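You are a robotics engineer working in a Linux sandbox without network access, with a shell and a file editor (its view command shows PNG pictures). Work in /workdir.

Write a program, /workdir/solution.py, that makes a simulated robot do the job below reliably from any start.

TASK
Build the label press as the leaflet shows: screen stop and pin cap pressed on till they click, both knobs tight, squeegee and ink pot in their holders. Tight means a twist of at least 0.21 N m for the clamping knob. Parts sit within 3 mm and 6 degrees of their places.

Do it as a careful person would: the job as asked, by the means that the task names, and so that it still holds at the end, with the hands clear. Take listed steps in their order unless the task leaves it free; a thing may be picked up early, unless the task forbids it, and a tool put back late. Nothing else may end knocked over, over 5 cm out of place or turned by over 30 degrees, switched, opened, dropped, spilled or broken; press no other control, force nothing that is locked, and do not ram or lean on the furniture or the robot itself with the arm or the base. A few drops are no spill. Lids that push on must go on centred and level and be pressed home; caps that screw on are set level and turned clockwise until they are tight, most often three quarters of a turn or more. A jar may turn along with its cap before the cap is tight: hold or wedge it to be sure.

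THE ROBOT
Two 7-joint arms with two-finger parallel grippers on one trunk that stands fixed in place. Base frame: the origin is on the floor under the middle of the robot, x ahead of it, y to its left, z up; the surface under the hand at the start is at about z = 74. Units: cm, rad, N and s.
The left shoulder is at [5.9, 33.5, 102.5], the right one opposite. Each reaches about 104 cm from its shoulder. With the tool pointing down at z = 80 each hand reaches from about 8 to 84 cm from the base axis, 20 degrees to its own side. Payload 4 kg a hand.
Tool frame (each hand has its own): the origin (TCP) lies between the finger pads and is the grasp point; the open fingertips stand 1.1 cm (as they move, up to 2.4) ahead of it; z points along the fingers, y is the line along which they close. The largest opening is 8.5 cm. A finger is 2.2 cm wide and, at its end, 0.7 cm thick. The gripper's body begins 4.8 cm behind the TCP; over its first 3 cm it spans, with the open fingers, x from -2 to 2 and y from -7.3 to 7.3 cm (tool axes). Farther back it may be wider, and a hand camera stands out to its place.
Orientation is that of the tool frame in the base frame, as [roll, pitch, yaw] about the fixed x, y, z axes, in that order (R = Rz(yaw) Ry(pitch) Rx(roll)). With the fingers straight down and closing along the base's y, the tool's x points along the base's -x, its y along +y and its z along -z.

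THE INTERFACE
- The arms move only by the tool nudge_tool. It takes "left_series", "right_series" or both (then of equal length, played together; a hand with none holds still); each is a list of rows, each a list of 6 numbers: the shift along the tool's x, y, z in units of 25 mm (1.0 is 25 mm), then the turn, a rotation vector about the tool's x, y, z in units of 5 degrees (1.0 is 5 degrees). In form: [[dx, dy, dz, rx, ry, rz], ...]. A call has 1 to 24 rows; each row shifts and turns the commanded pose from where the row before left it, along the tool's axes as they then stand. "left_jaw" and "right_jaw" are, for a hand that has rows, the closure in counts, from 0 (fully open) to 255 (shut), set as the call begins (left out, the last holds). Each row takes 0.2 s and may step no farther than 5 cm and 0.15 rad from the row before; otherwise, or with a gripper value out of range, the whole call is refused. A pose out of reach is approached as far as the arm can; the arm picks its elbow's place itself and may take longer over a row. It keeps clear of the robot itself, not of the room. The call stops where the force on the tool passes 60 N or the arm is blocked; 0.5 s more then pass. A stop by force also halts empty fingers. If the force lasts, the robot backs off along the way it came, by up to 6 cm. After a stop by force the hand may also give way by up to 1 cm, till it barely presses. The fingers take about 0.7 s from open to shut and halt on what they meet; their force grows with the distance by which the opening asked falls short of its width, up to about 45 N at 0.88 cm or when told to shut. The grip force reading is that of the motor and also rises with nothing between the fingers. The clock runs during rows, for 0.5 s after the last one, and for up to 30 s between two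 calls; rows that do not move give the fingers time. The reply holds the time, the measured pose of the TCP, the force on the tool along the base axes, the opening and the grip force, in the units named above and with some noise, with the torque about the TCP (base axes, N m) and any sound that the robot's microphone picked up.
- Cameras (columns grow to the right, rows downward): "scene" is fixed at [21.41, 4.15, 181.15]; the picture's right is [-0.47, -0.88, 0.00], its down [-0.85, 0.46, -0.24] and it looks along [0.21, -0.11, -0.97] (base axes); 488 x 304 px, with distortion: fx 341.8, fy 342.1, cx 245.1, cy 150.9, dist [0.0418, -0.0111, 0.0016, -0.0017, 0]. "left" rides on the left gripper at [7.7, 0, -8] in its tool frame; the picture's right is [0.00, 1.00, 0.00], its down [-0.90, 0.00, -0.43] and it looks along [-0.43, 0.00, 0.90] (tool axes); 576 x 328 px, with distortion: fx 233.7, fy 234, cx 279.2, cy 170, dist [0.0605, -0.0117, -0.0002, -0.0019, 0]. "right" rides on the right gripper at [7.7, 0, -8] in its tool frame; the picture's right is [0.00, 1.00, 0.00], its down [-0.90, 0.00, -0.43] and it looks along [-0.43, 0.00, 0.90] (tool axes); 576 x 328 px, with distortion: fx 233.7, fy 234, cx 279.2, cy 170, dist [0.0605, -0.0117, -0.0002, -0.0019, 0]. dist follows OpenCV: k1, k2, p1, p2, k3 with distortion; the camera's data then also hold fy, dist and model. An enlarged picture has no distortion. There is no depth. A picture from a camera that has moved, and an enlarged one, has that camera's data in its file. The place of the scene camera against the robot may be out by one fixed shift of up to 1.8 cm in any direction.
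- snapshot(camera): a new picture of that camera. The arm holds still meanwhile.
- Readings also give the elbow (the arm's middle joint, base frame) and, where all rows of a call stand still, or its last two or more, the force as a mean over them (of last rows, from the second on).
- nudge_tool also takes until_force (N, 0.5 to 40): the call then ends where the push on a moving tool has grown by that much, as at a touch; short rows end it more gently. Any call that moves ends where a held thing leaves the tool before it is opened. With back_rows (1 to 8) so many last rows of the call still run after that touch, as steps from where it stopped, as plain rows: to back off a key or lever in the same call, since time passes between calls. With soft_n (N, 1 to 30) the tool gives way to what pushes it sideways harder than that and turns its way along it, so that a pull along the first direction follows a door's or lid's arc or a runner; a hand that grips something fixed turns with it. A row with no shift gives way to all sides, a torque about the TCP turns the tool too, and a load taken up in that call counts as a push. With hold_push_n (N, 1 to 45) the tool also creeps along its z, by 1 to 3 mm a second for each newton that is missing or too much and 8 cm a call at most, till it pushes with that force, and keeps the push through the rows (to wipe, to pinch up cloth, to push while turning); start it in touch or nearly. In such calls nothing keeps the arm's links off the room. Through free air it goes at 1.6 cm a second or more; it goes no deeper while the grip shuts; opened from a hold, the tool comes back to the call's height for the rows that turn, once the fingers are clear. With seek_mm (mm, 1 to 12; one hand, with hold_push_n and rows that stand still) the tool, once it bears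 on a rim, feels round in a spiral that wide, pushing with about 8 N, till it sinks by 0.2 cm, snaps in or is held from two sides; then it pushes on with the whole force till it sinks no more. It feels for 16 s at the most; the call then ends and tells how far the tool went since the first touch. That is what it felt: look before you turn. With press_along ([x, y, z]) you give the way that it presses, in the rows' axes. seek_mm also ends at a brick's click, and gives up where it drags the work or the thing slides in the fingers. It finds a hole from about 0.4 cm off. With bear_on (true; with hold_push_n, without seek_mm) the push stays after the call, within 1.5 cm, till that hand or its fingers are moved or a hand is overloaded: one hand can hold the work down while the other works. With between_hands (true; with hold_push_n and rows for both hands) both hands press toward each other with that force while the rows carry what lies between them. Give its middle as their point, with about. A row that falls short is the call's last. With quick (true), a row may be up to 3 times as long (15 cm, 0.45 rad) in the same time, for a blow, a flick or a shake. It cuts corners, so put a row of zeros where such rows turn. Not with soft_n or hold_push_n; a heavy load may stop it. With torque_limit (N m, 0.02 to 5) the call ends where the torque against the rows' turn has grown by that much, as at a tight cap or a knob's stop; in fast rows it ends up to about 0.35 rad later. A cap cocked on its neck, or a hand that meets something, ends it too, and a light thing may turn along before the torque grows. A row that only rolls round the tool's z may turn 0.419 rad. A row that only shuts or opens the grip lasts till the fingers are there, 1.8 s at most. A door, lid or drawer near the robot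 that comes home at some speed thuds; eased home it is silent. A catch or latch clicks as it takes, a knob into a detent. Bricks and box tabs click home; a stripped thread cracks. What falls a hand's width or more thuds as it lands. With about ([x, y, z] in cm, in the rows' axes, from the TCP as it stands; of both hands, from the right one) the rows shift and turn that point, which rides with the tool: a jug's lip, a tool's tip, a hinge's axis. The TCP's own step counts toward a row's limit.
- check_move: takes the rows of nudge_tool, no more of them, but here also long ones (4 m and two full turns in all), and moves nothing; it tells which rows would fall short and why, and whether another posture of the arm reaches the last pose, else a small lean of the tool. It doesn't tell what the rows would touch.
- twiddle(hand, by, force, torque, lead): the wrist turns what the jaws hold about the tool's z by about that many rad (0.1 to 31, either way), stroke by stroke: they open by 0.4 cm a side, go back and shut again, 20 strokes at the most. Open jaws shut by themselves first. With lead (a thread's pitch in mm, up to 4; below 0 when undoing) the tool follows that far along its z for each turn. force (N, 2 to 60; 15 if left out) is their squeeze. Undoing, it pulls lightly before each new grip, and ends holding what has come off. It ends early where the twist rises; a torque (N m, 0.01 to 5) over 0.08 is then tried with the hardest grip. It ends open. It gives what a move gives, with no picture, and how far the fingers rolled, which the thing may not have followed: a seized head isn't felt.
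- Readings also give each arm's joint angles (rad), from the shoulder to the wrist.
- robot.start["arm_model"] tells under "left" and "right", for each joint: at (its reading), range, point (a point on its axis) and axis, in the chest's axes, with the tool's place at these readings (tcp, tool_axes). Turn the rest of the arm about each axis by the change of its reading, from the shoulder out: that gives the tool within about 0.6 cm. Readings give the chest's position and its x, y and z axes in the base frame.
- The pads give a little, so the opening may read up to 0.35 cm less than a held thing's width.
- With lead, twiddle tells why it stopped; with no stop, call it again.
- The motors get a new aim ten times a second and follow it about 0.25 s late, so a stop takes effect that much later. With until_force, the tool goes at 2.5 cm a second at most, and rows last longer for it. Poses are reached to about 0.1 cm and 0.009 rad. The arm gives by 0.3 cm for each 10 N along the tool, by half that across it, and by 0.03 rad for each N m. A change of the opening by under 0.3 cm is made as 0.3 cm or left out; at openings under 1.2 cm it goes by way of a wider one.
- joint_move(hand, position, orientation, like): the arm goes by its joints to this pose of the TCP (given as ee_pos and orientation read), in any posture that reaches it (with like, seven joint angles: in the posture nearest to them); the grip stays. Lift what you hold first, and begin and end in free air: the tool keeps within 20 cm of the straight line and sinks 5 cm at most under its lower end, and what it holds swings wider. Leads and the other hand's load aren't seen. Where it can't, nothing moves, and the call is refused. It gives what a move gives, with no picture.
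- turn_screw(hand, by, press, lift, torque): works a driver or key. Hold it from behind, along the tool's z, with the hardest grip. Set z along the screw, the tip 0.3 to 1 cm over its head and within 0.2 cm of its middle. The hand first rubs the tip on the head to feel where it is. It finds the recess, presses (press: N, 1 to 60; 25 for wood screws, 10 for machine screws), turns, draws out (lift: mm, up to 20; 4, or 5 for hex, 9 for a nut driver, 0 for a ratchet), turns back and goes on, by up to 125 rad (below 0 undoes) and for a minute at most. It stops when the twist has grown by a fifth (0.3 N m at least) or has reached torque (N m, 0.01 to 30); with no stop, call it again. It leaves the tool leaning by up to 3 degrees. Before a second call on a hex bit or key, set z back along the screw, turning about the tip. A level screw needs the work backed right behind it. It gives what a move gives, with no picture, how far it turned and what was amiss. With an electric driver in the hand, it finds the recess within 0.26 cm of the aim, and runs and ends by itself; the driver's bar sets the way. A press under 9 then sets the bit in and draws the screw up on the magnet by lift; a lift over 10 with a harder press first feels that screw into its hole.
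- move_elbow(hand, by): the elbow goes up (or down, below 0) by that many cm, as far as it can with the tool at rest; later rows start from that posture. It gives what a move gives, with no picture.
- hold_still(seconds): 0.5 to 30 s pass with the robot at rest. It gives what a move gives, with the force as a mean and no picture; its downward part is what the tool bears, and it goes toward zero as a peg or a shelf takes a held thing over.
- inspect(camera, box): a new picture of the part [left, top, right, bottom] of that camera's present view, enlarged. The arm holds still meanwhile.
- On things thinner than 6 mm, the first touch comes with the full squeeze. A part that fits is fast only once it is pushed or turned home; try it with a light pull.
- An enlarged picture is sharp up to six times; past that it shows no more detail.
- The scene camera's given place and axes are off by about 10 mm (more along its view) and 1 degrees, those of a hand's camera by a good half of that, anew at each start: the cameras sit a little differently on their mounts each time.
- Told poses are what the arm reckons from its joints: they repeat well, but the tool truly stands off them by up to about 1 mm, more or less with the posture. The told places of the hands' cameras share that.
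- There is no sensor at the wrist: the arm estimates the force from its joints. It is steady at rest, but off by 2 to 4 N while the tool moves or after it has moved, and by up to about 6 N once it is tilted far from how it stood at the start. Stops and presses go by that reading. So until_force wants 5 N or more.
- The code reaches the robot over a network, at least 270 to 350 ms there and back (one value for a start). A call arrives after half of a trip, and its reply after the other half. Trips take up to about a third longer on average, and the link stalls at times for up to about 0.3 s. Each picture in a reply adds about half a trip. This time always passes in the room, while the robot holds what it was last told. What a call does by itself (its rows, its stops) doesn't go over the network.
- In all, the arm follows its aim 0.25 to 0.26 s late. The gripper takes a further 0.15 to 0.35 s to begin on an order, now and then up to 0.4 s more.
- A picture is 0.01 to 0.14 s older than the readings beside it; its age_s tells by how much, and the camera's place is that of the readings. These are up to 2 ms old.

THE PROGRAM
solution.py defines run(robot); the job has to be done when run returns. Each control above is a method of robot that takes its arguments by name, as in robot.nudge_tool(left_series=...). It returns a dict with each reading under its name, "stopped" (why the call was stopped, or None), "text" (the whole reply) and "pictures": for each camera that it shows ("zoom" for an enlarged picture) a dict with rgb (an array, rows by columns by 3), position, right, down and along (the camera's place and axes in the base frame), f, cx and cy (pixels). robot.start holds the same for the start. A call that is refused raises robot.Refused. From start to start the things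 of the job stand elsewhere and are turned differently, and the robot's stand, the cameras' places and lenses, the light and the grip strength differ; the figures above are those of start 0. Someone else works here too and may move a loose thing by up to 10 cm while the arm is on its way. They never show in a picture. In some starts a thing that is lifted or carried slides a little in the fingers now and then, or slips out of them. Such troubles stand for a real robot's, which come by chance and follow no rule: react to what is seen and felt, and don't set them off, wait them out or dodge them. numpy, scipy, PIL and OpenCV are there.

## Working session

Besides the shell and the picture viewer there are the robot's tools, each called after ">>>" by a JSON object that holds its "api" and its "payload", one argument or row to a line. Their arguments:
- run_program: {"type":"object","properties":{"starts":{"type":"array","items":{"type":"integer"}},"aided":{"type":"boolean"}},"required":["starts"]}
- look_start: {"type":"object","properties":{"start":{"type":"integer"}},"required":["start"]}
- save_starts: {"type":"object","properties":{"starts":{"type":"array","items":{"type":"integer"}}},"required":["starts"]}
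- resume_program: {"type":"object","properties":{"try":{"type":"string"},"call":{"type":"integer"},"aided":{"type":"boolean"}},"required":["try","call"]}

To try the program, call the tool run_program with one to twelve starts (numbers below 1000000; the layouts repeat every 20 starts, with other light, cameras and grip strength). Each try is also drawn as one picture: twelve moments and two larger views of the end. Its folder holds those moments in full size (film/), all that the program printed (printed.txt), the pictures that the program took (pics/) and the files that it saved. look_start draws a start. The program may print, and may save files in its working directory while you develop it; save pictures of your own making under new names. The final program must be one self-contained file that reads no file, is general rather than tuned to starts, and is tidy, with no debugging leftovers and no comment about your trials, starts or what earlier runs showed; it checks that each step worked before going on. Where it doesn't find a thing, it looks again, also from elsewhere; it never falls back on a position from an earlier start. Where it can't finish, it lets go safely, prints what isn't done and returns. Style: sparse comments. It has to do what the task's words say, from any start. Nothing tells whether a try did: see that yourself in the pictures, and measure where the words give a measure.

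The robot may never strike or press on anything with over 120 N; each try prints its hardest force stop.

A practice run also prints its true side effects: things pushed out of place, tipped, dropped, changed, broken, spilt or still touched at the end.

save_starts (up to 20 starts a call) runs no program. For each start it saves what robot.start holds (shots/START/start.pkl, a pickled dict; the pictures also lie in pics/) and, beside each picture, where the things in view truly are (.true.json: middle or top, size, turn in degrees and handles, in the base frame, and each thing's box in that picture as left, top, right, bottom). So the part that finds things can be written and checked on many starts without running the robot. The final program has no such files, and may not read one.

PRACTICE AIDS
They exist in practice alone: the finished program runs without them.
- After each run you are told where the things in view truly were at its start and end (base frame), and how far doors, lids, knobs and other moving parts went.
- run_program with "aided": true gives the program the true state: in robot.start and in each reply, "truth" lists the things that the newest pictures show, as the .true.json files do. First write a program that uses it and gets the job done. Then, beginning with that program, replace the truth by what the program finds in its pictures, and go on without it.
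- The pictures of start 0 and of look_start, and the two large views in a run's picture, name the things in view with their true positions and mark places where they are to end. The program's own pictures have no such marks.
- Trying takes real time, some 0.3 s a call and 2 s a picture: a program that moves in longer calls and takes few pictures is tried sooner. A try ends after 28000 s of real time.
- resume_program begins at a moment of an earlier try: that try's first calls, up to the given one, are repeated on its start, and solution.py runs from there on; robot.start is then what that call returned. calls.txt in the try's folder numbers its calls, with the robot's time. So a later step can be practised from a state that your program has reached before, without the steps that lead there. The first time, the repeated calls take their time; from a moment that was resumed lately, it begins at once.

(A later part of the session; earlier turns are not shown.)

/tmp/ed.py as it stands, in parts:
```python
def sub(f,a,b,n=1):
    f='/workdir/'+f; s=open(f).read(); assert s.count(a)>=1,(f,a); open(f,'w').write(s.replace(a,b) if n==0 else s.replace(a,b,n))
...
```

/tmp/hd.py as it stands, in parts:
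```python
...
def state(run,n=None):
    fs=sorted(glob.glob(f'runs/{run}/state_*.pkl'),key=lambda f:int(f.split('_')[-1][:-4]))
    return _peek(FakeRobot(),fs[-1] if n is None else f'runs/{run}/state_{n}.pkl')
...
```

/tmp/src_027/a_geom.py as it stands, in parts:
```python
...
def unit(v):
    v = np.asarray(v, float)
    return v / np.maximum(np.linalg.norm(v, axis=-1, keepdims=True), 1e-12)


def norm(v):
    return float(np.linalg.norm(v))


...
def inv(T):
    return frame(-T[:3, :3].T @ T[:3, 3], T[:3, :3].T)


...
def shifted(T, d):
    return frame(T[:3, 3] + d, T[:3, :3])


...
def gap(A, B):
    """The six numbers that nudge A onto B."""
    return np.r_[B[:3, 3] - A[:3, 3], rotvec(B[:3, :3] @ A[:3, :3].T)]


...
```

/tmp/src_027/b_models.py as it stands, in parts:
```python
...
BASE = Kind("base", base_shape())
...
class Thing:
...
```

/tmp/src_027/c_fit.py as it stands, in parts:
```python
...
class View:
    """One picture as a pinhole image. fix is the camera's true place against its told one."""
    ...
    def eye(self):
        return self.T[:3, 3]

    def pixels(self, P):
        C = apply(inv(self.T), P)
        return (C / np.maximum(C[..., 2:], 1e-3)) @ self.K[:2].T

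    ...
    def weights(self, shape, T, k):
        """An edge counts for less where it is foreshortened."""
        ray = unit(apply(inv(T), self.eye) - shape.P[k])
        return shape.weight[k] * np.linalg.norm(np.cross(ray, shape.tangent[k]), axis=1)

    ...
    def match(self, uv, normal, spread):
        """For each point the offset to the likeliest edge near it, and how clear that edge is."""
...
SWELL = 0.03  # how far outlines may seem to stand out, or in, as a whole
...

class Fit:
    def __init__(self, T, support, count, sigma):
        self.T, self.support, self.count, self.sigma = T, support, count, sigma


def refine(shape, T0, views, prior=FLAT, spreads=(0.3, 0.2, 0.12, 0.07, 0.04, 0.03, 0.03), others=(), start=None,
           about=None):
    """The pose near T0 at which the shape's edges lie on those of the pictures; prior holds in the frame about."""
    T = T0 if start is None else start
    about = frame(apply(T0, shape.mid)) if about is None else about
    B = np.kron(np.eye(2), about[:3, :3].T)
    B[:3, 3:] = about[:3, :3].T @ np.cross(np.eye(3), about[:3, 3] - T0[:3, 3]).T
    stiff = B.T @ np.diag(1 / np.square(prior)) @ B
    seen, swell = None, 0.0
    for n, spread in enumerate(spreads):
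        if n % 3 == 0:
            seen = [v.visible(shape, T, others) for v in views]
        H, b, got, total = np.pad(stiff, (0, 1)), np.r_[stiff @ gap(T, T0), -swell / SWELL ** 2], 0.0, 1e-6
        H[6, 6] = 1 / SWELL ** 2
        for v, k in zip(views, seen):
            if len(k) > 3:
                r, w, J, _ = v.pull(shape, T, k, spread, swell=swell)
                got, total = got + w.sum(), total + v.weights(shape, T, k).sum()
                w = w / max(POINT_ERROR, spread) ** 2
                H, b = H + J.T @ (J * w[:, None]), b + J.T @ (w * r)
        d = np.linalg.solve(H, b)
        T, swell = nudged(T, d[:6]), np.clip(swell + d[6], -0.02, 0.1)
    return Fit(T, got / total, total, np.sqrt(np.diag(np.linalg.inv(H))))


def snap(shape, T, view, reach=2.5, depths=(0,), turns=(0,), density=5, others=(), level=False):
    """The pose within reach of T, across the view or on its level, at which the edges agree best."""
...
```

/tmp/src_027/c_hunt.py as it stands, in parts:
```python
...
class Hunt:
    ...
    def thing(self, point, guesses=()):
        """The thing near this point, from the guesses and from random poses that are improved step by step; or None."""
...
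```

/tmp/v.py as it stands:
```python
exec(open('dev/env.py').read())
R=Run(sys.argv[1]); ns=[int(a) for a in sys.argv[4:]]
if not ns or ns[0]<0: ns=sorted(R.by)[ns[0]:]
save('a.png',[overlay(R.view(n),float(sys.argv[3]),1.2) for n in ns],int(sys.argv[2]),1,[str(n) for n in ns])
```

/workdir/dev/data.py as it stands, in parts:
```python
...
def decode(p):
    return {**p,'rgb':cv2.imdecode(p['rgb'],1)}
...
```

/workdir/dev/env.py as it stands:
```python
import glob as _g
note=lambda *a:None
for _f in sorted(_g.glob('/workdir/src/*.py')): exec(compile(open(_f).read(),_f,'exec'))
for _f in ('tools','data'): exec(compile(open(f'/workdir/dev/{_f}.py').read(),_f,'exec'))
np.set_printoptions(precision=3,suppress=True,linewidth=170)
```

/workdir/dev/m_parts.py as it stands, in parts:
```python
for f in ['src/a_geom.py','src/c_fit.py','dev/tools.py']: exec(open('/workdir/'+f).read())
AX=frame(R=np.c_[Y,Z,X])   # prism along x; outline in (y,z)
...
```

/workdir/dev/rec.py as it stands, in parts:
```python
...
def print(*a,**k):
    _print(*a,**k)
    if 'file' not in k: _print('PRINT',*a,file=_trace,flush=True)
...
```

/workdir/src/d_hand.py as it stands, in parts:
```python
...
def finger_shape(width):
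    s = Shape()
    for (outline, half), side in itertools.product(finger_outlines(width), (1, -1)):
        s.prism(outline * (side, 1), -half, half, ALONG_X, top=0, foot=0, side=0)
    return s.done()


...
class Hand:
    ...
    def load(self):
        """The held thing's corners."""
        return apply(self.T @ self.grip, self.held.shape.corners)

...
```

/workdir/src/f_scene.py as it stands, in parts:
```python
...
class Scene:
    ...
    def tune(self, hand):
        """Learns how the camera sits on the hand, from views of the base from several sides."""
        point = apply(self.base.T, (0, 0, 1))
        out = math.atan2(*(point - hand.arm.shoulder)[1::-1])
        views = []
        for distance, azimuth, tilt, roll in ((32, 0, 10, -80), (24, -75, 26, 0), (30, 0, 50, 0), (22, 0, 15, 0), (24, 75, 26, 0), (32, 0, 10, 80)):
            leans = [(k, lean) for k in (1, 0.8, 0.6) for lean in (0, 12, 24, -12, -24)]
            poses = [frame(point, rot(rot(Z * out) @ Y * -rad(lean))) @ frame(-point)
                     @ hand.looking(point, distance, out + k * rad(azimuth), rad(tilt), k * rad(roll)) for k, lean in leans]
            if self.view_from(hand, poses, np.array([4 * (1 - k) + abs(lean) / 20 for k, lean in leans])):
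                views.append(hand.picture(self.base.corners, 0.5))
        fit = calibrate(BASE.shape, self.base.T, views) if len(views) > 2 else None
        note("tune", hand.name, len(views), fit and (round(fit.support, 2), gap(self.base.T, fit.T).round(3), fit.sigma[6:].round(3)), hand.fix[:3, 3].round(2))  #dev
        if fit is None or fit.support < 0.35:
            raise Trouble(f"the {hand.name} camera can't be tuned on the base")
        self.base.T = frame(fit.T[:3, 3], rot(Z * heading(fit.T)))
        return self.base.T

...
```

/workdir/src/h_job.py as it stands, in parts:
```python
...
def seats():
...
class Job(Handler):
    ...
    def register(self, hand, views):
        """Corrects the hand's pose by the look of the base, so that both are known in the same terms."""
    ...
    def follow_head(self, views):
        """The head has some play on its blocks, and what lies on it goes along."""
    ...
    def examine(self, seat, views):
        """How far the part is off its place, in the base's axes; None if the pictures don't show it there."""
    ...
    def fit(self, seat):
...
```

```bash
cd /workdir && cat src/c_hunt.py
```

```text
# ---------------------------------------------------------------- finding things

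# Against the table's colour: the ends of a line in (red - blue, green - purple), its width, the range of brightness.
PAINTS = {
    "table": ((-0.03, 0), (0.03, 0), 0.045, -1.0, 0.4),
    "wood": ((0.14, 0), (0.27, 0.01), 0.04, -0.8, 0.3),
    "white": ((-0.24, -0.035), (-0.4, -0.06), 0.045, -0.1, 1.2),
    "metal": ((-0.17, -0.025), (-0.43, -0.07), 0.045, -0.9, 1.5),
    "steel": ((-0.2, -0.03), (0.1, 0.01), 0.045, -1.8, -0.4),
    "black": ((-0.1, -0.02), (-0.42, -0.07), 0.06, -3.0, -0.5),
    "brass": ((0.2, 0.03), (0.7, 0.2), 0.1, -1.5, 0.6),
    "orange": ((0.55, -0.06), (1.6, 0.2), 0.1, -2.0, 0.5),
    "red": ((0.4, -0.3), (1.0, -0.56), 0.11, -2.0, 0.5),
    "pink": ((-0.25, -0.17), (0.0, -0.6), 0.07, -1.0, 0.9),
    "blue": ((-0.85, -0.15), (-1.6, -0.08), 0.11, -2.0, 0.4),
    "green": ((-0.46, 0.42), (-0.58, 0.68), 0.1, -1.5, 0.4),
    "teal": ((-0.51, 0.04), (-0.7, 0.24), 0.055, -2.5, 0.3),
}
VIVID = "orange", "red", "pink", "blue", "green"
BURNT = 247


def tones(rgb, tint=None):
    """Brightness and colour. With a tint, burnt-out channels are taken to be as that tint would have them."""
    rgb = cv2.GaussianBlur(rgb.astype(np.float32), (0, 0), 0.6)
    r, g, b = np.log(rgb + 6).transpose(2, 0, 1)
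    if tint is not None:
        r = np.maximum(r, (b + tint[0]) * (rgb[..., 0] > BURNT))
        g = np.maximum(g, (b + tint[0] / 2 + tint[1]) * (rgb[..., 1] > BURNT))
    return (r + g + b) / 3, np.dstack([r - b, g - (r + b) / 2])


def suiting(paint, light, colour):
    a, b, width, dark, bright = PAINTS[paint]
    way = np.subtract(b, a)
    off = colour - a - np.clip((colour - a) @ way / (way @ way), 0, 1)[..., None] * way
    return np.float32(np.exp(-0.5 * ((off * off).sum(2) / width ** 2 + (light - np.clip(light, dark, bright)) ** 2 / 0.15 ** 2)))


def streaks(image, half):
    """What is left of the image where only straight runs of twice this length count."""
    image, runs = cv2.morphologyEx(cv2.blur(image, (3, 3)), cv2.MORPH_CLOSE, np.ones((3, 3))), []
    for end in np.int32(circle(half, 32)[:16].round()):
        line = cv2.line(np.zeros((2 * half + 1,) * 2, np.uint8), (half - end).tolist(), (half + end).tolist(), 1)
        runs.append(cv2.morphologyEx(image, cv2.MORPH_OPEN, line & line[::-1, ::-1]))
    return cv2.dilate(np.max(runs, 0), np.ones((5, 5)))


def table_tint(views):
    """The table's colour in this camera: the warmest one that fills much of the pictures."""
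    tint = np.vstack([tones(cv2.blur(v.rgb, (3, 3)))[1][v.valid] for v in views])
    counts, rb, g = np.histogram2d(*tint.T, [np.arange(-0.2, 1.1, 0.02), np.arange(-0.2, 0.35, 0.02)])
    counts = cv2.GaussianBlur(counts, (0, 0), 1.2)
    i, j = np.nonzero((counts == cv2.dilate(counts, np.ones((5, 5)))) & (counts > 0.15 * counts.max()))
    return np.array([rb[i[-1]], g[j[-1]]]) + 0.01


class Canvas:
    """A coarse picture, and how well each pixel suits each paint. Pixels of known things count for nothing."""

    def __init__(self, view, point, density, known=(), top=None):
        self.full, self.view, tint = view, view.coarse(point, density), view.tint
        light, colour = tones(self.view.rgb, tint)
        plain = (np.linalg.norm(colour - tint, axis=2) < 0.09) & (self.view.rgb[..., 2] < BURNT)
        if plain.mean() > 0.06:
            tint, level = np.median(colour[plain], 0), np.median(light[plain])
        else:
            level = np.median(light) + 0.4
        burnt = self.view.rgb > BURNT
        glare = burnt[..., 0] & (self.view.rgb[..., 2] > 226) & (self.view.rgb[..., 1] > 235) | burnt[..., 1] & (light > level + 0.35)
        table = suiting("table", light - level, colour - tint) * ~glare
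        light, colour = tones(self.view.rgb)
        self.suits = {paint: suiting(paint, light - level, colour - tint) * ~glare * (1 - table * burnt[..., 0]) for paint in PAINTS}
        self.suits["table"], self.suits["white"][glare], self.suits["metal"][glare] = table, 1, 1
        self.suits["steel"] = np.maximum.reduce([0.7 * self.suits["steel"], self.suits["metal"], 0.47 * table])
        self.ground = np.maximum(self.suits["table"], self.suits["teal"])
        self.free = self.view.valid.copy()
        if top is not None:
            self.free &= beyond(top, self.view.on_level(np.dstack(np.mgrid[:self.view.h, :self.view.w][::-1]), TABLE)) < -0.5
        for shape, T in [*view.screens, *known]:
            self.cover(shape, T)

    def draw(self, shape, T, corner=(0, 0), size=None):
        """A mask for each paint of the shape. Steel mirrors the table, save on top."""
        labels = np.zeros(size or self.free.shape, np.uint8)
        paints = [None, *shape.paints, None]
        for _, P, paint in sorted(shape.solids, key=lambda solid: -norm(apply(T, solid[1].mean(0)) - self.view.eye)):
            P = apply(T, P)
            for P, paint in [(P, paint)] + [(P[P[:, 2] > P[:, 2].max() - 0.25], "metal")] * (paint == "steel"):
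                uv = np.clip(self.view.pixels(P) - corner, -4000, 4000)
                cv2.fillConvexPoly(labels, cv2.convexHull(np.int32(uv * 8)), paints.index(paint, 1), shift=3)
        return {paint: labels == k for k, paint in enumerate(paints) if k}

    def outline(self, shape, T):
        return np.any(list(self.draw(shape, T).values()), 0)

    def shows(self, shape, T, others):
        """The pixels at which no other body stands before this one."""
        v, u = np.nonzero(self.outline(shape, T))
        rays = self.view.on_level(np.c_[u, v], self.view.eye[2] - 100) - self.view.eye
        eye, rays = apply(inv(T), self.view.eye), rays @ T[:3, :3]
        depth = np.ones(len(u))
        for planes, _, _ in shape.solids:
            b = rays @ planes[:, :3].T
            t = -(planes[:, :3] @ eye + planes[:, 3]) / np.where(np.abs(b) < 1e-9, 1e-9, b)
            enter, leave = np.where(b < 0, t, 0).max(1), np.where(b < 0, 1, t).min(1)
            depth = np.where(enter < leave, np.minimum(depth, enter), depth)
        mask = np.zeros(self.free.shape, bool)
        mask[v, u] = (depth < 1) & self.view.open_to(apply(T, eye + rays * depth[:, None] - 0.15 * unit(rays)), others)
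        return mask

    def cover(self, shape, T, margin=1):
        if apply(inv(self.view.T) @ T, shape.corners)[:, 2].max() > 1:
            self.free &= cv2.dilate(np.uint8(self.outline(shape, T)), np.ones((2 * margin + 1,) * 2)) == 0

    def expect(self, bodies, paints, size):
        """Counts as ground what looks like the known body at its place, and what runs on far longer than size."""
        known, unpainted = self.suits["table"], np.zeros_like(self.free)
        for shape, T in bodies:
            for paint, mask in self.draw(shape, T).items():
                mask = cv2.dilate(np.uint8(mask), np.ones((5, 5))) > 0
                unpainted |= mask & (paint is None)
                known = np.maximum(known, mask * self.suits.get(paint, 0))
        self.ground, self.free = known, self.free & ~unpainted
        for paint in paints:
            suits = self.suits[paint] * (1 - known)
            self.suits[paint] = suits * np.clip(1 - streaks(suits * ~unpainted, round(size)) / 0.7, 0, 1)

    def gain(self, paint):
        ground = self.suits["table"] if paint == "teal" else self.ground
        return np.float32((self.suits[paint] - (1 - self.suits[paint]) * (0.3 + 0.7 * ground)) * self.free)

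    def scale(self, point):
        return self.view.f / apply(inv(self.view.T), point)[2]

    def judge(self, shape, T, others=None):
        """How well the colours agree where the shape shows, that area in square cm, and its share of the whole."""
        masks = self.draw(shape, T)
        free = self.free if others is None else self.free & self.shows(shape, T, others)
        shown = sum((m & free).sum() for m in masks.values()) + 1e-6
        whole = sum(m.sum() for m in masks.values()) / max(self.view.inside(self.view.pixels(apply(T, shape.P))).mean(), 0.01)
        gain = sum(self.gain(paint)[m & free].sum() for paint, m in masks.items() if paint)
        return gain / shown, shown / self.scale(apply(T, shape.mid)) ** 2, shown / (whole + 1e-6)

    def guesses(self, kind, rest, level, uv, reach):
        """The poses of this rest, with their middles within reach pixels of uv, that suit the colours best."""
        shape, view = kind.shape, self.view
        height = level + apply(rest, shape.mid)[2]
        spot = view.on_level(uv, height)
        half = int(shape.radius * self.scale(spot) * 1.3) + 2
        corner = np.int32(uv) - half
        pad = half + reach
        gains = {paint: np.pad(self.gain(paint), pad)[corner[1] + half:, corner[0] + half:][:2 * pad + 1, :2 * pad + 1]
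                 for paint in kind.shape.paints}
        period, found = kind.period(rest), []
        for yaw in np.linspace(0, period, math.ceil(period / np.clip(1.0 / shape.radius, 0.07, 0.3)), endpoint=False):
            T = frame([*spot[:2], level], rot(Z * yaw)) @ rest
            masks = self.draw(shape, T, corner, (2 * half + 1,) * 2)
            score = sum(cv2.matchTemplate(gains[paint], np.float32(masks[paint]), cv2.TM_CCORR) for paint in kind.shape.paints)
            v, u = np.unravel_index(score.argmax(), score.shape)
            there = view.on_level(np.add(uv, (u - reach, v - reach)), height)
            found.append((score[v, u] / self.scale(spot) ** 2, shifted(T, there - spot)))
        scores = [score for score, _ in found]
        peaks = [f for k, f in enumerate(found) if scores[k] >= max(scores[k - 1], scores[(k + 1) % len(found)])]
        return sorted(peaks, key=lambda f: -f[0])[:4]

    def identify(self, kinds, blob, level, upset=(), others=()):
        """The thing that explains most of this blob, or None. kinds tells how likely each is."""
        v, u = np.nonzero(blob & self.free)
        if len(u) < 12:
            return None
        uv, reach = ((u.min() + u.max()) // 2, (v.min() + v.max()) // 2), int(max(np.ptp(u), np.ptp(v)) // 2 + 6)
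        scale = self.scale(self.view.on_level(uv, level))
        near = (cv2.dilate(np.uint8(blob), np.ones((11, 11))) > 0) & self.free
        area = {paint: suits[near].sum() / scale ** 2 for paint, suits in self.suits.items()}
        guesses = [(score, T, kind, rest)
                   for kind in kinds if all(area[p] > 0.3 for p in set(kind.shape.paints) - {"brass", "black", "wood", "pink", "white"})
                   for rest in (kind.all_rests if kind in upset else kind.rests)
                   for score, T in self.guesses(kind, rest, level, uv, reach)]
        guesses.sort(key=lambda g: -g[0])
        best, merit = None, 0.0
        for score, T, kind, rest in guesses[:16]:
            if score < max(0.5 * guesses[0][0], 0.6):
                break
            step, prior = np.clip(0.35 / kind.shape.radius, 0.025, 0.12), FLAT if np.allclose(rest, kind.rests[0]) else LYING
            for start in (T, snap(kind.shape, T, self.full, 0.6, turns=(-step, 0, step), density=8, others=others, level=True)):
                fit = refine(kind.shape, start, [self.full], prior, others=others)
                colour, shown, share = self.judge(kind.shape, fit.T)
                worth = shown * colour + 3 * math.sqrt(min(shown, 20)) * (fit.support - 0.3)
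                worth *= kinds[kind] * (0.87 if prior is LYING else 1)
                note("cand", kind.name, apply(fit.T, kind.shape.mid), worth, colour, fit.support, share) if __name__ != "<run_path>" else None  #dev
                if colour > max(0.15, 0.6 - fit.support) and fit.support > 0.15 and share > max(0.45, 1 - 1.2 * fit.support) and worth > merit:
                    best, merit = Thing(kind, fit.T), worth
                    best.quality, best.doubtful = colour + fit.support, kind in upset
        return best

    def blobs(self, level, least=1.2):
        """Patches that nothing known accounts for."""
        strange = cv2.morphologyEx(np.uint8((self.ground < 0.15) & self.free), cv2.MORPH_OPEN, np.ones((3, 3)))
        count, labels, stats, middles = cv2.connectedComponentsWithStats(cv2.morphologyEx(strange, cv2.MORPH_CLOSE, np.ones((3, 3))))
        return [labels == k for k in np.argsort(-stats[:, cv2.CC_STAT_AREA])
                if k and stats[k, cv2.CC_STAT_AREA] > least * self.scale(self.view.on_level(middles[k], level)) ** 2]

    def footprint(self, blob, level):
        """Points round the blob at this level."""
        return self.view.on_level(cv2.convexHull(cv2.findNonZero(np.uint8(blob)))[:, 0], level)


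class Hunt:
    """Pictures of one place from several sides, searched for a thing that may lie in any way."""

    def __init__(self, kind, views, point, bodies, level):
        self.kind, self.shape, self.views, self.bodies, self.level = kind, kind.shape, views, bodies, level
        self.paints = self.shape.paints + ["white"] * ("steel" in self.shape.paints)  # steel glints
        self.areas = np.array([ConvexHull(P).area for _, P, _ in self.shape.solids])
        self.telling = self.paints.index(next((paint for paint in VIVID if paint in self.paints), self.shape.solids[self.areas.argmax()][2]))
        self.canvases = [Canvas(view, point, np.clip(20 / self.shape.radius, 4, 8)) for view in views]
        for canvas in self.canvases:
            canvas.expect(bodies, self.paints, (2 * self.shape.radius + 2) * canvas.scale(point))

    def fill(self, point, reach, pitch):
        """Cuts the space round the point into cells: which of them each view shows, and how they suit the paints."""
        self.pitch, self.low = pitch, np.array([*(point[:2] - reach), self.level - pitch])
        counts = np.ceil(np.array([2 * reach, 2 * reach, min(13, point[2] + reach - self.level)]) / pitch).astype(int)
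        P = self.low + pitch * np.moveaxis(np.indices(counts), 0, -1)
        self.seen = [c.view.open_to(P.reshape(-1, 3), self.bodies).reshape(counts) for c in self.canvases]
        seen = np.array(self.seen)[..., None]
        gains = [np.dstack([c.gain(paint) for paint in self.paints])[c.view.cells(c.view.pixels(P))] for c in self.canvases]
        self.gains = np.where(seen.any(0), (np.array(gains) * seen).mean(0), -0.3)
        self.gains[:, :, 0] = -1

    def cells(self, P):
        return tuple(np.moveaxis(np.clip((P - self.low) / self.pitch + 0.5, 0, np.array(self.gains.shape[:3]) - 1).astype(int), -1, 0))

    def places(self, point, reach):
        """Where the views agree on the thing's colours, likeliest first."""
        self.fill(point, reach, 0.6)
        gains = self.gains[..., self.telling] if self.paints[self.telling] in VIVID else self.gains.max(-1)
        votes = ndimage.gaussian_filter(np.maximum(gains, 0), 1.0, mode="constant")
        peaks = np.argwhere((votes == ndimage.maximum_filter(votes, 9)) & (votes > 0.06))
        note("places", *[((self.low + 0.6 * p).round(1), round(votes[tuple(p)], 2)) for p in peaks[np.argsort(-votes[tuple(peaks.T)])][:5]])  #dev
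        return self.low + self.pitch * peaks[np.argsort(-votes[tuple(peaks.T)])]

    def rate(self, R, mids, inner, paints, k):
        """How the colours and edges agree with these turns of the shape about these middles."""
        shape = self.shape
        colour = self.gains[(*self.cells(mids[:, None] + (inner - shape.mid) @ R.transpose(0, 2, 1)), paints)].mean(1)
        P = mids[:, None] + (shape.P[k] - shape.mid) @ R.transpose(0, 2, 1)
        ahead, cells = P + 0.01 * shape.tangent[k] @ R.transpose(0, 2, 1), self.cells(P)
        got, total = 0, 3
        for canvas, seen in zip(self.canvases, self.seen):
            view = canvas.view
            d = unit((view.eye - P) @ R)
            a, b = (d * shape.n1[k]).sum(2), (d * shape.n2[k]).sum(2)
            weight = shape.weight[k] * np.where(shape.sharp[k], np.maximum(a, b) > 0.08, (a > 0) != (b > 0))
            uv = view.pixels(P)
            along = view.pixels(ahead) - uv
            way = np.round(np.arctan2(along[..., 1], along[..., 0]) * 8 / math.pi + 4).astype(int) % 8
            got = got + (weight * np.where(seen[cells], view.edges[(way, *view.cells(uv))], 0.2)).sum(1)
            total = total + weight.sum(1)
        return colour + 1.5 * got / total

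    def thing(self, point, guesses=()):
        """The thing near this point, from the guesses and from random poses that are improved step by step; or None."""
        shape, chance = self.shape, np.random.default_rng(1)
        self.fill(point, 2 * shape.radius + 1, max(0.16, shape.radius / 14))
        solids = [shape.solids[i] for i in chance.choice(len(self.areas), 70, p=self.areas / self.areas.sum())]
        inner = np.array([chance.dirichlet(np.ones(2)) @ P[chance.choice(len(P), 2, False)] for _, P, _ in solids])
        paints = np.array([self.paints.index(paint) for _, _, paint in solids])
        k = chance.permutation(len(shape.P))[:260]
        rests = np.array(self.kind.all_rests)[:, :3, :3]
        R = np.r_[Rotation.random(1500, chance).as_matrix(),
                  Rotation.from_rotvec(chance.uniform(0, 2 * math.pi, (1500, 1)) * Z).as_matrix() @ rests[np.arange(1500) % len(rests)]]
        odds = np.maximum(self.gains[..., self.telling], 0) ** 3 + 1e-9
        cells = np.unravel_index(chance.choice(odds.size, len(R), p=odds.ravel() / odds.sum()), odds.shape)
        anchors = chance.choice(inner[paints == self.telling], len(R)) - shape.mid
        mids = self.low + self.pitch * np.transpose(cells) - (R @ anchors[..., None])[..., 0]
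        scores = self.rate(R, mids, inner, paints, k)
        for keep, size in zip((80, 70, 60, 50, 40, 30, 24, 20, 16, 14), np.geomspace(0.3, 0.04, 10)):
            best = np.argsort(-scores)[:keep]
            steps = chance.normal(0, size, (keep, 2000 // keep, 6)) * (np.arange(2000 // keep) > 0)[:, None]
            R = (Rotation.from_rotvec(steps[..., 3:].reshape(-1, 3)).as_matrix().reshape(keep, -1, 3, 3) @ R[best, None]).reshape(-1, 3, 3)
            mids = (mids[best, None] + steps[..., :3] * (0.6 + 0.3 * shape.radius)).reshape(-1, 3)
            scores = self.rate(R, mids, inner, paints, k).reshape(keep, -1)
            best = np.arange(keep) * scores.shape[1] + scores.argmax(1)
            R, mids, scores = R[best], mids[best], scores.max(1)
        fits = [refine(shape, T, self.views, ADRIFT, (0.2, 0.2, 0.15, 0.12, 0.1, 0.08, 0.08, 0.06, 0.06), self.bodies)
                for T in (*guesses, *(frame(mid - turn @ shape.mid, turn) for turn, mid in zip(R, mids)))]
        looks = np.array([[canvas.judge(shape, fit.T, self.bodies) for canvas in self.canvases] for fit in fits])
        colours = (looks[..., 0] * looks[..., 2]).sum(1) / np.maximum(looks[..., 2].sum(1), 1.5)
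        fit, colour = max(zip(fits, colours), key=lambda pair: 2 * pair[0].support + pair[1] + (pair[1] > 0.1))
        note("hunt", self.kind.name, apply(fit.T, shape.mid).round(2), fit.T[2, :3].round(2), round(fit.support, 2), round(colour, 2))  #dev
        return Thing(self.kind, fit.T) if colour > 0.1 and fit.support > max(0.2, 0.45 - 0.4 * colour) else None


def find_base(view, kind=BASE):
    below = view.on_level((view.w / 2, view.h / 2), TABLE)
    canvas = Canvas(view, below, 3)
    teal = cv2.morphologyEx(np.uint8((canvas.suits["teal"] > 0.3) & canvas.free), cv2.MORPH_OPEN, np.ones((5, 5)))
    count, _, stats, middles = cv2.connectedComponentsWithStats(teal)
    if count < 2:
        return None
    uv = np.int32(middles[1 + stats[1:, cv2.CC_STAT_AREA].argmax()])
    fits = []
    for score, T in canvas.guesses(kind, shifted(np.eye(4), -kind.shape.mid * (1, 1, 0)), TABLE, uv, 24):
        if score > 150:
            T = snap(kind.shape, T, view, 2, np.arange(-1.5, 2, 0.75), np.radians([-3, -1.5, 0, 1.5, 3]))
            fits.append(refine(kind.shape, T, [view], np.array([1, 1, 1, 0.02, 0.02, 0.05]), np.geomspace(0.4, 0.1, 9)))
    return max(fits, key=lambda fit: fit.support, default=None)


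GRID = np.dstack(np.mgrid[0:131, -110:91, 74:75][..., 0]).astype(float)


def survey_map(views):
    """For each cell of GRID: 1 where bare table was seen, -1 where only other things, else 0."""
    cells = np.zeros(GRID.shape[:2], np.float32)
    for view in views:
        canvas = Canvas(view, view.on_level((view.w / 2, view.h / 2), TABLE), 9)
        bare = cv2.morphologyEx(np.uint8(canvas.suits["table"] > 0.4), cv2.MORPH_OPEN, np.ones((5, 5)))
        _, labels, stats, _ = cv2.connectedComponentsWithStats(bare)
        bare = (bare > 0) & (stats[labels, cv2.CC_STAT_AREA] > 0.15 * stats[1:, cv2.CC_STAT_AREA].max(initial=0))
        uv = canvas.view.pixels(GRID)
        at = canvas.view.cells(uv)
        seen = canvas.view.inside(uv) & canvas.free[at]
        cells[seen & (cells == 0)] = -1
        cells[seen & bare[at]] = 1
    return cells


def find_leaflet(cells, views):
    """The leaflet stands where a long strip without table has table before it and at both ends."""
    best, T = 0.45, None
    for yaw in np.radians(np.arange(-140, -39, 2)):
        x, y = np.moveaxis(np.dstack(np.mgrid[-27:28, -27:28]) @ rot(Z * yaw)[:2, :2], 2, 0)
        board = (abs(x) < 20) & (y > 0.3) & (y < 7)
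        front, ends = (abs(x) < 21) & (y < -0.3) & (y > -4), (abs(x) > 22) & (abs(x) < 25.5) & (y > -1) & (y < 5)
        mask = front / front.sum() + ends / ends.sum() - 2 * board / board.sum()
        score = cv2.filter2D(cells, -1, np.float32(mask / 4), borderType=cv2.BORDER_CONSTANT)
        if score.max() > best:
            best, T = score.max(), frame(GRID[np.unravel_index(score.argmax(), score.shape)], rot(Z * yaw))
    return None if T is None else refine(LEAFLET.shape, T, views, np.array([1, 1, 0.02, 0.002, 0.002, 0.03]), (1, 0.8, 0.6, 0.4, 0.3)).T


def mouth_seen(T, view):
    """Whether the end of the cap that faces the camera is the one with the hole; None if neither end shows."""
    eye = apply(inv(T), view.eye)
    x = 0.04 if eye[0] < 1.1 else 2.16
    spots = [apply(T, np.c_[np.full(12, x), circle(r, 12)]) for r in (0.2, 0.7)]
    if abs(unit(eye - (x, 0, 0))[0]) < 0.22 or view.open_to(np.vstack(spots)).mean() < 0.8:
        return None
    red = cv2.GaussianBlur(view.rgb[..., 0].astype(np.float32), (0, 0), 1) + 6
    middle, face = (np.median(red[view.cells(view.pixels(P))]) for P in spots)
    note("mouth", x, round(middle / face, 2), round(unit(eye - (x, 0, 0))[0], 2))  #dev
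    return middle < 0.8 * face


def mouth_first(T, view):
    """The cap's pose, turned end for end if the picture says so."""
    seen = mouth_seen(T, view)
    if seen is None or seen == (apply(inv(T), view.eye)[0] < 1.1):
        return T
    return T @ END_FOR_END
```

```bash
cd /workdir && cat > /tmp/st.py <<'EOF'
import glob,re,collections,numpy as np
E=collections.defaultdict(list);L=collections.defaultdict(list);G=collections.defaultdict(list)
for f in sorted(glob.glob('runs/02[3-9]*/trace.txt')+glob.glob('runs/03*/trace.txt')):
    for l in open(f):
        m=re.match(r'examine (.*?) \[(.*?)\] (\S+) (\S+) (\S+) (\S+)',l)
        if m: E[m[1]].append((float(m[3]),float(m[5]),float(m[4])))
        m=re.match(r'relook (.*?) \[(.*?)\] (\S+) (\S+)',l)
        if m: L[m[1]].append((float(m[3]),float(m[4])))
        m=re.match(r'regard (.*?) \(\(.*?\), (\S+), (\S+)\) \(\(.*?\), (\S+), (\S+)\)',l)
        if m: G[m[1]].append((max(float(m[2]),float(m[4])),max(float(m[3]),float(m[5]))))
q=(0,2,10,50,90)
for name,D in(('examine',E),('relook',L),('regard',G)):
    print(name)
    for k,v in D.items():
        v=np.array(v); print('  %-12s %4d'%(k,len(v)),*[np.percentile(v[:,i],q).round(2) for i in range(2)])
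EOF
python3 /tmp/st.py; python3 /tmp/v.py 028_start313 3 1.0 547 558 564 568 582 498
```

```text
examine
  pin cap        42 [0.37 0.38 0.4  0.5  0.58] [0.61 0.63 0.66 0.78 0.83]
  hinge pin     305 [0.17 0.34 0.44 0.56 0.73] [-0.42  0.69  0.75  0.82  0.89]
  screen         42 [0.5  0.52 0.57 0.66 0.79] [0.58 0.66 0.71 0.76 0.82]
  clamp bar      41 [0.27 0.47 0.57 0.65 0.68] [0.79 0.84 0.86 0.89 0.96]
  knob          162 [0.26 0.35 0.4  0.48 0.58] [0.78 0.79 0.81 0.86 0.89]
  ink pot        39 [0.51 0.53 0.58 0.62 0.66] [0.69 0.8  0.93 0.96 0.98]
  screen stop    49 [0.49 0.53 0.57 0.65 0.71] [-0.19 -0.16 -0.11  0.34  0.54]
  platen post    49 [0.47 0.47 0.54 0.62 0.71] [0.25 0.37 0.5  0.59 0.64]
  platen         55 [0.62 0.65 0.68 0.76 0.81] [0.93 0.94 0.96 0.97 0.98]
  hinge block    96 [0.45 0.46 0.52 0.59 0.68] [0.74 0.79 0.88 0.92 0.95]
  press head     48 [0.37 0.42 0.47 0.55 0.62] [0.84 0.87 0.89 0.92 0.94]
  squeegee       38 [0.43 0.45 0.48 0.56 0.75] [-0.2  -0.16 -0.12  0.14  0.61]
relook
  pin cap        71 [0.06 0.46 0.49 0.55 0.6 ] [-1.    0.35  0.49  0.64  0.76]
  screen         49 [0.08 0.09 0.54 0.69 0.81] [-0.47 -0.25  0.67  0.73  0.79]
  clamp bar      67 [0.46 0.6  0.76 0.79 0.85] [0.61 0.79 0.83 0.9  0.94]
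  knob           93 [0.56 0.58 0.6  0.65 0.7 ] [0.62 0.63 0.68 0.8  0.87]
  ink pot        43 [0.45 0.46 0.49 0.54 0.59] [0.74 0.76 0.82 0.94 0.98]
  screen stop    77 [0.12 0.23 0.37 0.57 0.64] [-0.06  0.    0.62  0.76  0.84]
  platen post    55 [0.25 0.26 0.37 0.5  0.71] [0.07 0.35 0.62 0.71 0.81]
  platen         54 [0.03 0.16 0.77 0.86 0.92] [-0.53  0.05  0.92  0.98  0.99]
  hinge block   108 [0.46 0.56 0.6  0.67 0.83] [0.72 0.75 0.81 0.9  0.95]
  press head     52 [0.39 0.44 0.52 0.58 0.67] [0.69 0.75 0.79 0.86 0.92]
  hinge pin      49 [0.14 0.35 0.42 0.49 0.54] [0.   0.   0.68 0.76 0.84]
  squeegee       50 [0.42 0.55 0.56 0.63 0.67] [0.19 0.29 0.37 0.58 0.88]
regard
  pin cap       159 [0.22 0.3  0.57 0.7  0.77] [0.36 0.45 0.67 0.83 0.93]
  screen        126 [0.3  0.35 0.47 0.65 0.78] [0.44 0.55 0.7  0.86 1.01]
  clamp bar     232 [0.2  0.33 0.61 0.71 0.78] [-0.02  0.57  0.86  0.96  1.03]
  knob          262 [0.29 0.35 0.6  0.68 0.73] [0.5  0.55 0.79 0.91 0.96]
  ink pot       128 [0.18 0.22 0.31 0.49 0.58] [0.25 0.28 0.5  0.75 0.85]
  screen stop   177 [0.16 0.43 0.5  0.67 0.77] [0.31 0.62 0.71 0.84 0.97]
  platen post   154 [0.23 0.43 0.61 0.72 0.81] [0.41 0.51 0.7  0.82 0.92]
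  platen        147 [0.46 0.6  0.74 0.81 0.86] [0.66 0.84 0.98 1.07 1.13]
  hinge block   303 [0.26 0.33 0.58 0.68 0.8 ] [0.4  0.56 0.8  0.91 1.03]
  press head    173 [0.16 0.2  0.47 0.61 0.69] [0.11 0.32 0.63 0.84 0.94]
  hinge pin     140 [0.3  0.35 0.43 0.53 0.67] [0.44 0.48 0.56 0.68 0.83]
  squeegee      130 [0.45 0.53 0.59 0.68 0.86] [0.37 0.45 0.53 0.72 0.93]
```

View /workdir/view/a.png

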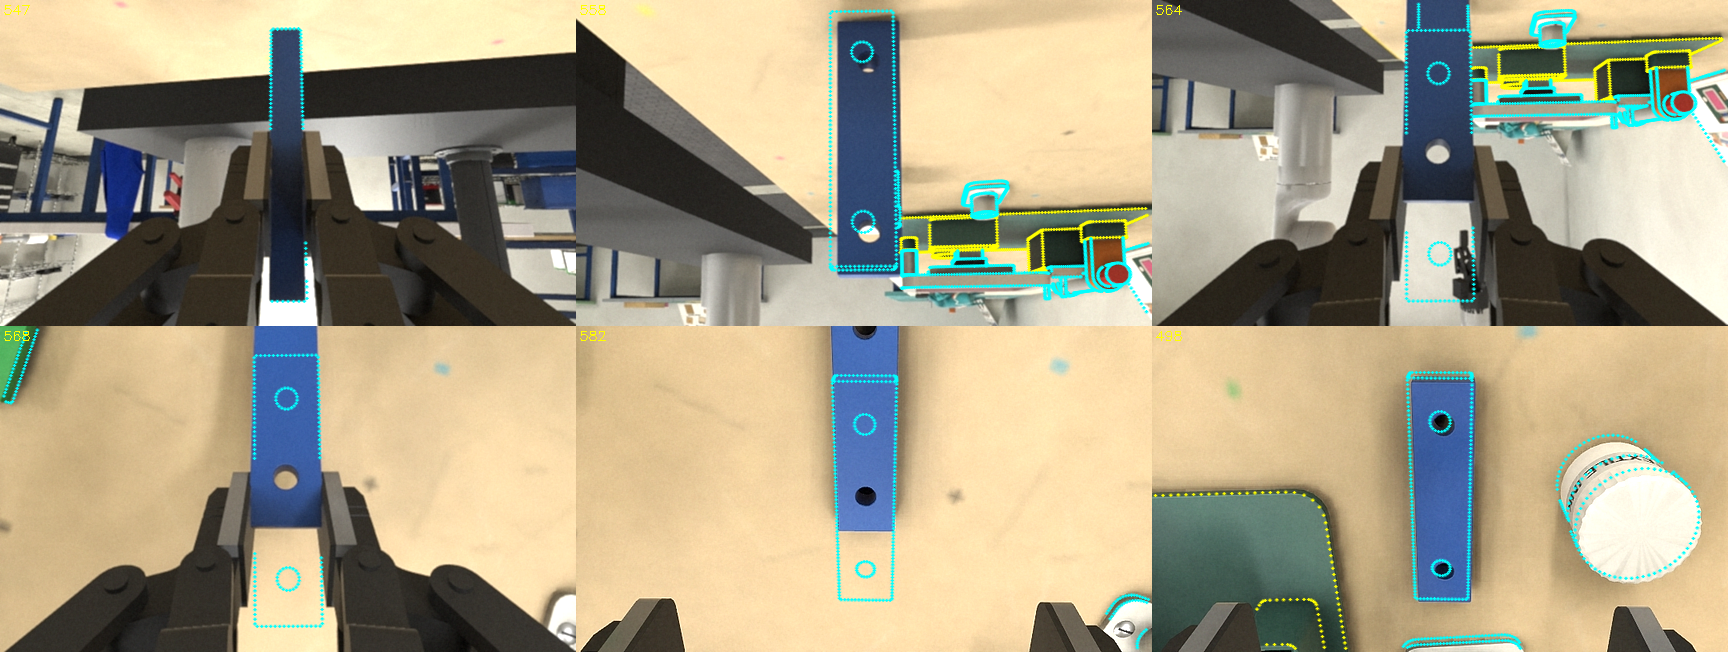

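```bash
cd /workdir && cat > dev/mk_checks.py <<'EOF'
# collects the pictures and beliefs of every examine, relook and regard of the given runs
exec(open('dev/env.py').read())
import re,os
os.makedirs('/tmp/chk',exist_ok=True)
for d in sorted(glob.glob('runs/'+sys.argv[1])):
    name=os.path.basename(d)
    try: R=Run(name)
    except Exception: continue
    out=[]; pics=[]
    for l in R.trace:
        p=l.split()
        if len(p)>2 and p[0]=='#' and p[2] in('insp','snap'): pics.append(int(p[1]))
        m=re.match(r'(examine|relook|regard) ([a-z ]+?) [\[(]',l)
        if m:
            ns=pics[-2:] if m[1]=='examine' or (m[1]=='regard' and pics[-2]==pics[-1]-1) else pics[-1:]
            if all(n in R.by for n in ns): out.append((m[1],m[2],ns,l))
    keep={n:(R.log[R.by[n]],R.marks[R.by[n]],{k:R.state(R.by[n])[k] for k in('left_opening','right_opening')}) for o in out for n in o[2]}
    for (nm,kw,rep),m,st in keep.values():
        for k in list(rep):
            if k not in('pictures','truth'): del rep[k]
    pickle.dump((out,keep),open(f'/tmp/chk/{name}.pkl','wb'))
EOF
OMP_NUM_THREADS=1 python3 dev/mk_checks.py '02[5-8]*'; du -sh /tmp/chk; df -h /tmp | tail -1; ls /tmp/chk | wc -l; sed -n 1,200p src/a_geom.py | grep -n "def \|class "
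```

```text
1.4G	/tmp/chk
/dev/vda        252G   14G   68G  17% /
48
21:def rot(v):
25:def rotvec(R):
29:def unit(v):
34:def norm(v):
38:def wrap(a):
42:def frame(p=(0, 0, 0), R=None):
50:def spin(v):
54:def inv(T):
58:def apply(T, P):
62:def shifted(T, d):
66:def nudged(T, d):
71:def gap(A, B):
76:def heading(T):
80:def upright(up):
86:def circle(r, n=32, at=(0, 0), phase=0.0):
91:def oblong(w, d, r=0.0, at=(0, 0)):
99:def hull_planes(P):
104:def beyond(edges, P):
109:class Shape:
112:    def __init__(self, pitch=0.25):
115:    def edge(self, a, b, n1, n2, sharp, weight):
121:    def prism(self, outline, z0, z1, T=np.eye(4), top=1.0, foot=1.0, side=1.0, solid=True, paint=None, taper=None):
141:    def rim(self, outline, z, T=np.eye(4), face=1, weight=1.0):
147:    def add(self, other, T):
153:    def done(self):
165:    def distance(self, P, limit):
174:    def facing(self, eye):
179:    def outward(self, k, eye, ways):
185:    def hides(self, P, eye, margin=-0.04):
```

```bash
cd /workdir && cat > /tmp/e2.py <<'EOF'
exec(open('/tmp/ed.py').read())
f='src/c_fit.py'
sub(f,'''class Fit:
    def __init__(self, T, support, count, sigma):
        self.T, self.support, self.count, self.sigma = T, support, count, sigma
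''','''class Fit:
    """A pose, the share of the shape's edges that the pictures show there, and the least such share across any axis."""

    def __init__(self, T, got, total):
        self.T, self.support, self.count = T, got[0] / total[0], total[0]
        self.weakest = ((got + 0.04 * got[0]) / (total + 0.04 * total[0])).min()
''')
sub(f,'''        H, b, got, total = np.pad(stiff, (0, 1)), np.r_[stiff @ gap(T, T0), -swell / SWELL ** 2], 0.0, 1e-6
''','''        H, b, got, total = np.pad(stiff, (0, 1)), np.r_[stiff @ gap(T, T0), -swell / SWELL ** 2], np.zeros(4), np.full(4, 1e-6)
''')
sub(f,'''                got, total = got + w.sum(), total + v.weights(shape, T, k).sum()
                w = w / max(''','''                shares = np.c_[np.ones(len(k)), (J[:, :3] @ T[:3, :3]) ** 2]
                got, total = got + w @ shares, total + v.weights(shape, T, k) @ shares
                w = w / max(''')
sub(f,'''    return Fit(T, got / total, total, np.sqrt(np.diag(np.linalg.inv(H))))


def snap''','''    return Fit(T, got, total)


def snap''')
sub(f,'''    return Fit(T, got / total, total, np.sqrt(np.diag(np.linalg.inv(H))))''','''    return Fit(T, np.array([got]), np.array([total]))''')
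sub('src/f_scene.py',', fit.sigma[6:].round(3))',')')
EOF
python3 /tmp/e2.py; grep -n "sigma" src/*.py
cat > dev/chk.py <<'EOF'
exec(open('dev/env.py').read())
import types,os,collections
def cases(what,pattern='*',names=None):
    for f in sorted(glob.glob(f'/tmp/chk/{pattern}.pkl')):
        out,keep=pickle.load(open(f,'rb'))
        for w,name,ns,line in out:
            if w==what and (not names or name in names): yield os.path.basename(f)[:-4],name,ns,line,keep
def mkview(keep,n,fix=None):
    (nm,kw,rep),m,st=keep[n]; h=kw['camera']
    v=View(decode(list(rep['pictures'].values())[0]),m['fix'][h],m['tint'][h]); v.mount=m['mount'][h]
    v.told=m['offset'][h]@v.told; v.fingers=[finger_shape(round(st[h+'_opening'],1))]; v.hand=h; v.opening=st[h+'_opening']; v.truth=rep.get('truth')
    return v
def mkjob(keep,n):
    m=keep[n][1]; job=Job.__new__(Job); job.seats=seats(); job.hands=[]; job.things=[]; job.level=m['level']; job.top=m['top']
    for name,T,fitted in m['things']:
        t=Thing(KINDS[name],T.copy()); t.fitted=fitted; job.things.append(t)
        if t.kind is BASE: job.base=t
    for t in job.things:
        if t.fitted: min((s for s in job.seats if s.kind is t.kind),key=lambda s:norm((job.base.T@s.place-t.T)[:3,3])).thing=t
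    return job
def fakehand(v): return types.SimpleNamespace(offset=np.eye(4),usual=np.zeros(3),check=lambda:None,width=v.opening,picture=lambda *a:v)
def registered(keep,name,ns):
    job=mkjob(keep,ns[-1]); views=[mkview(keep,n) for n in ns]; hand=fakehand(views[-1])
    v=views[-1]; mid=np.array([v.w/2,v.h/2])
    seat=min((s for s in job.seats if s.thing and s.kind.name==name),key=lambda s:norm(v.pixels(s.thing.mid)-mid))
    job.register(hand,views)
    if seat.on_head: job.follow_head(views)
    return job,seat,views
EOF
cat > /tmp/t1.py <<'EOF'
exec(open('dev/chk.py').read())
last=[None]; _s=settle
def settle(*a,**k):
    last[0]=_s(*a,**k); return last[0]
rng=np.random.default_rng(0); rows=[]; got=[]
note=lambda *a:got.append(a)
for run,name,ns,line,keep in cases('examine',sys.argv[1]):
    try: job,seat,views=registered(keep,name,ns)
    except Shifted: continue
    T=seat.thing.T.copy(); r=[]
    long=np.eye(3)[np.ptp(seat.kind.shape.corners,axis=0)[:2].argmax()]
    for d in (np.zeros(3),T[:3,:3]@long*rng.choice([-1,1])*rng.uniform(0.8,2.5),unit(rng.normal(size=3))*rng.uniform(0.8,2.5)):
        seat.thing.T=shifted(T,d); job.examine(seat,views); f=last[0]
        r.append((f.support,f.weakest,got[-1][-2],f.count,norm(gap(shifted(T,d),f.T)[:3]),norm(gap(T,f.T)[:3])))
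    rows.append((run,name,ns[-1],np.array(r)))
pickle.dump(rows,open('/tmp/t1_%s.pkl'%sys.argv[2],'wb'))
EOF
export OMP_NUM_THREADS=1; time (python3 /tmp/t1.py '028*' a & python3 /tmp/t1.py '027*' b; wait)
cat > /tmp/t1r.py <<'EOF'
import pickle,glob,numpy as np,collections
np.set_printoptions(precision=2,suppress=True,linewidth=170)
rows=sum((pickle.load(open(f,'rb')) for f in glob.glob('/tmp/t1_*.pkl')),[])
for name in dict.fromkeys(r[1] for r in rows):
    A=np.array([r[3] for r in rows if r[1]==name]); P=A[:,0]; N=A[:,1:].reshape(-1,6); N=N[(N[:,4]<0.45)&(N[:,5]>0.5)]
    print('%-12s %3d pos sup %s weak %s | neg %3d sup %s weak %s  passes now %d'%(name,len(P),np.percentile(P[:,0],(0,5,50)),np.percentile(P[:,1],(0,5,50)),len(N),np.percentile(N[:,0],(50,95,100)),np.percentile(N[:,1],(50,95,100)),(N[:,0]>np.where(N[:,2]>0.55,0.15,0.3)).sum()))
for r in rows:
    if r[3][0,1]<0.2: print(r[:3],r[3][0])
EOF
python3 /tmp/t1r.py
```

```text
screen stop   23 pos sup [0.53 0.56 0.65] weak [0.46 0.49 0.62] | neg  42 sup [0.13 0.29 0.39] weak [0.11 0.23 0.33]  passes now 2
platen post   23 pos sup [0.47 0.47 0.64] weak [0.3  0.31 0.52] | neg  40 sup [0.16 0.34 0.43] weak [0.06 0.27 0.4 ]  passes now 4
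platen        28 pos sup [0.65 0.66 0.76] weak [0.51 0.52 0.64] | neg  51 sup [0.38 0.47 0.49] weak [0.08 0.32 0.44]  passes now 40
hinge block   46 pos sup [0.45 0.5  0.59] weak [0.4  0.46 0.54] | neg  83 sup [0.16 0.3  0.34] weak [0.12 0.24 0.32]  passes now 13
press head    23 pos sup [0.37 0.44 0.54] weak [0.35 0.41 0.5 ] | neg  38 sup [0.29 0.39 0.46] weak [0.09 0.32 0.34]  passes now 31
hinge pin    168 pos sup [0.17 0.4  0.57] weak [0.13 0.23 0.46] | neg 224 sup [0.25 0.53 0.85] weak [0.13 0.33 0.85]  passes now 92
pin cap       23 pos sup [0.38 0.4  0.52] weak [0.35 0.37 0.51] | neg  37 sup [0.21 0.31 0.41] weak [0.17 0.27 0.36]  passes now 6
screen        23 pos sup [0.5  0.57 0.67] weak [0.44 0.47 0.6 ] | neg  34 sup [0.35 0.5  0.62] weak [0.17 0.36 0.45]  passes now 24
clamp bar     23 pos sup [0.27 0.53 0.64] weak [0.11 0.31 0.51] | neg  41 sup [0.38 0.49 0.54] weak [0.18 0.31 0.34]  passes now 32
knob          92 pos sup [0.26 0.37 0.48] weak [0.24 0.34 0.46] | neg 160 sup [0.16 0.24 0.48] weak [0.13 0.22 0.43]  passes now 24
ink pot       23 pos sup [0.51 0.56 0.62] weak [0.5  0.52 0.58] | neg  45 sup [0.1  0.19 0.22] weak [0.08 0.16 0.18]  passes now 2
squeegee      23 pos sup [0.48 0.48 0.57] weak [0.37 0.38 0.51] | neg  41 sup [0.26 0.43 0.48] weak [0.1  0.24 0.28]  passes now 11
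('028_start306', 'hinge pin', 672) [  0.4    0.15   0.81 136.52   0.05   0.05]
('028_start313', 'clamp bar', 605) [  0.27   0.11   0.79 348.67   0.07   0.07]
('028_start316', 'hinge pin', 389) [ 0.25  0.13  0.24 77.09  0.46  0.46]
('028_start316', 'hinge pin', 398) [  0.2    0.2   -0.39 169.31   0.19   0.19]
('028_start316', 'hinge pin', 406) [  0.22   0.15  -0.34 184.91   0.25   0.25]
('028_start316', 'hinge pin', 416) [  0.17   0.15  -0.42 179.92   0.26   0.26]
('027_start219', 'hinge pin', 430) [  0.53   0.15   0.85 133.67   0.07   0.07]
real	2m32.055s
user	4m43.858s
sys	0m4.066s
```

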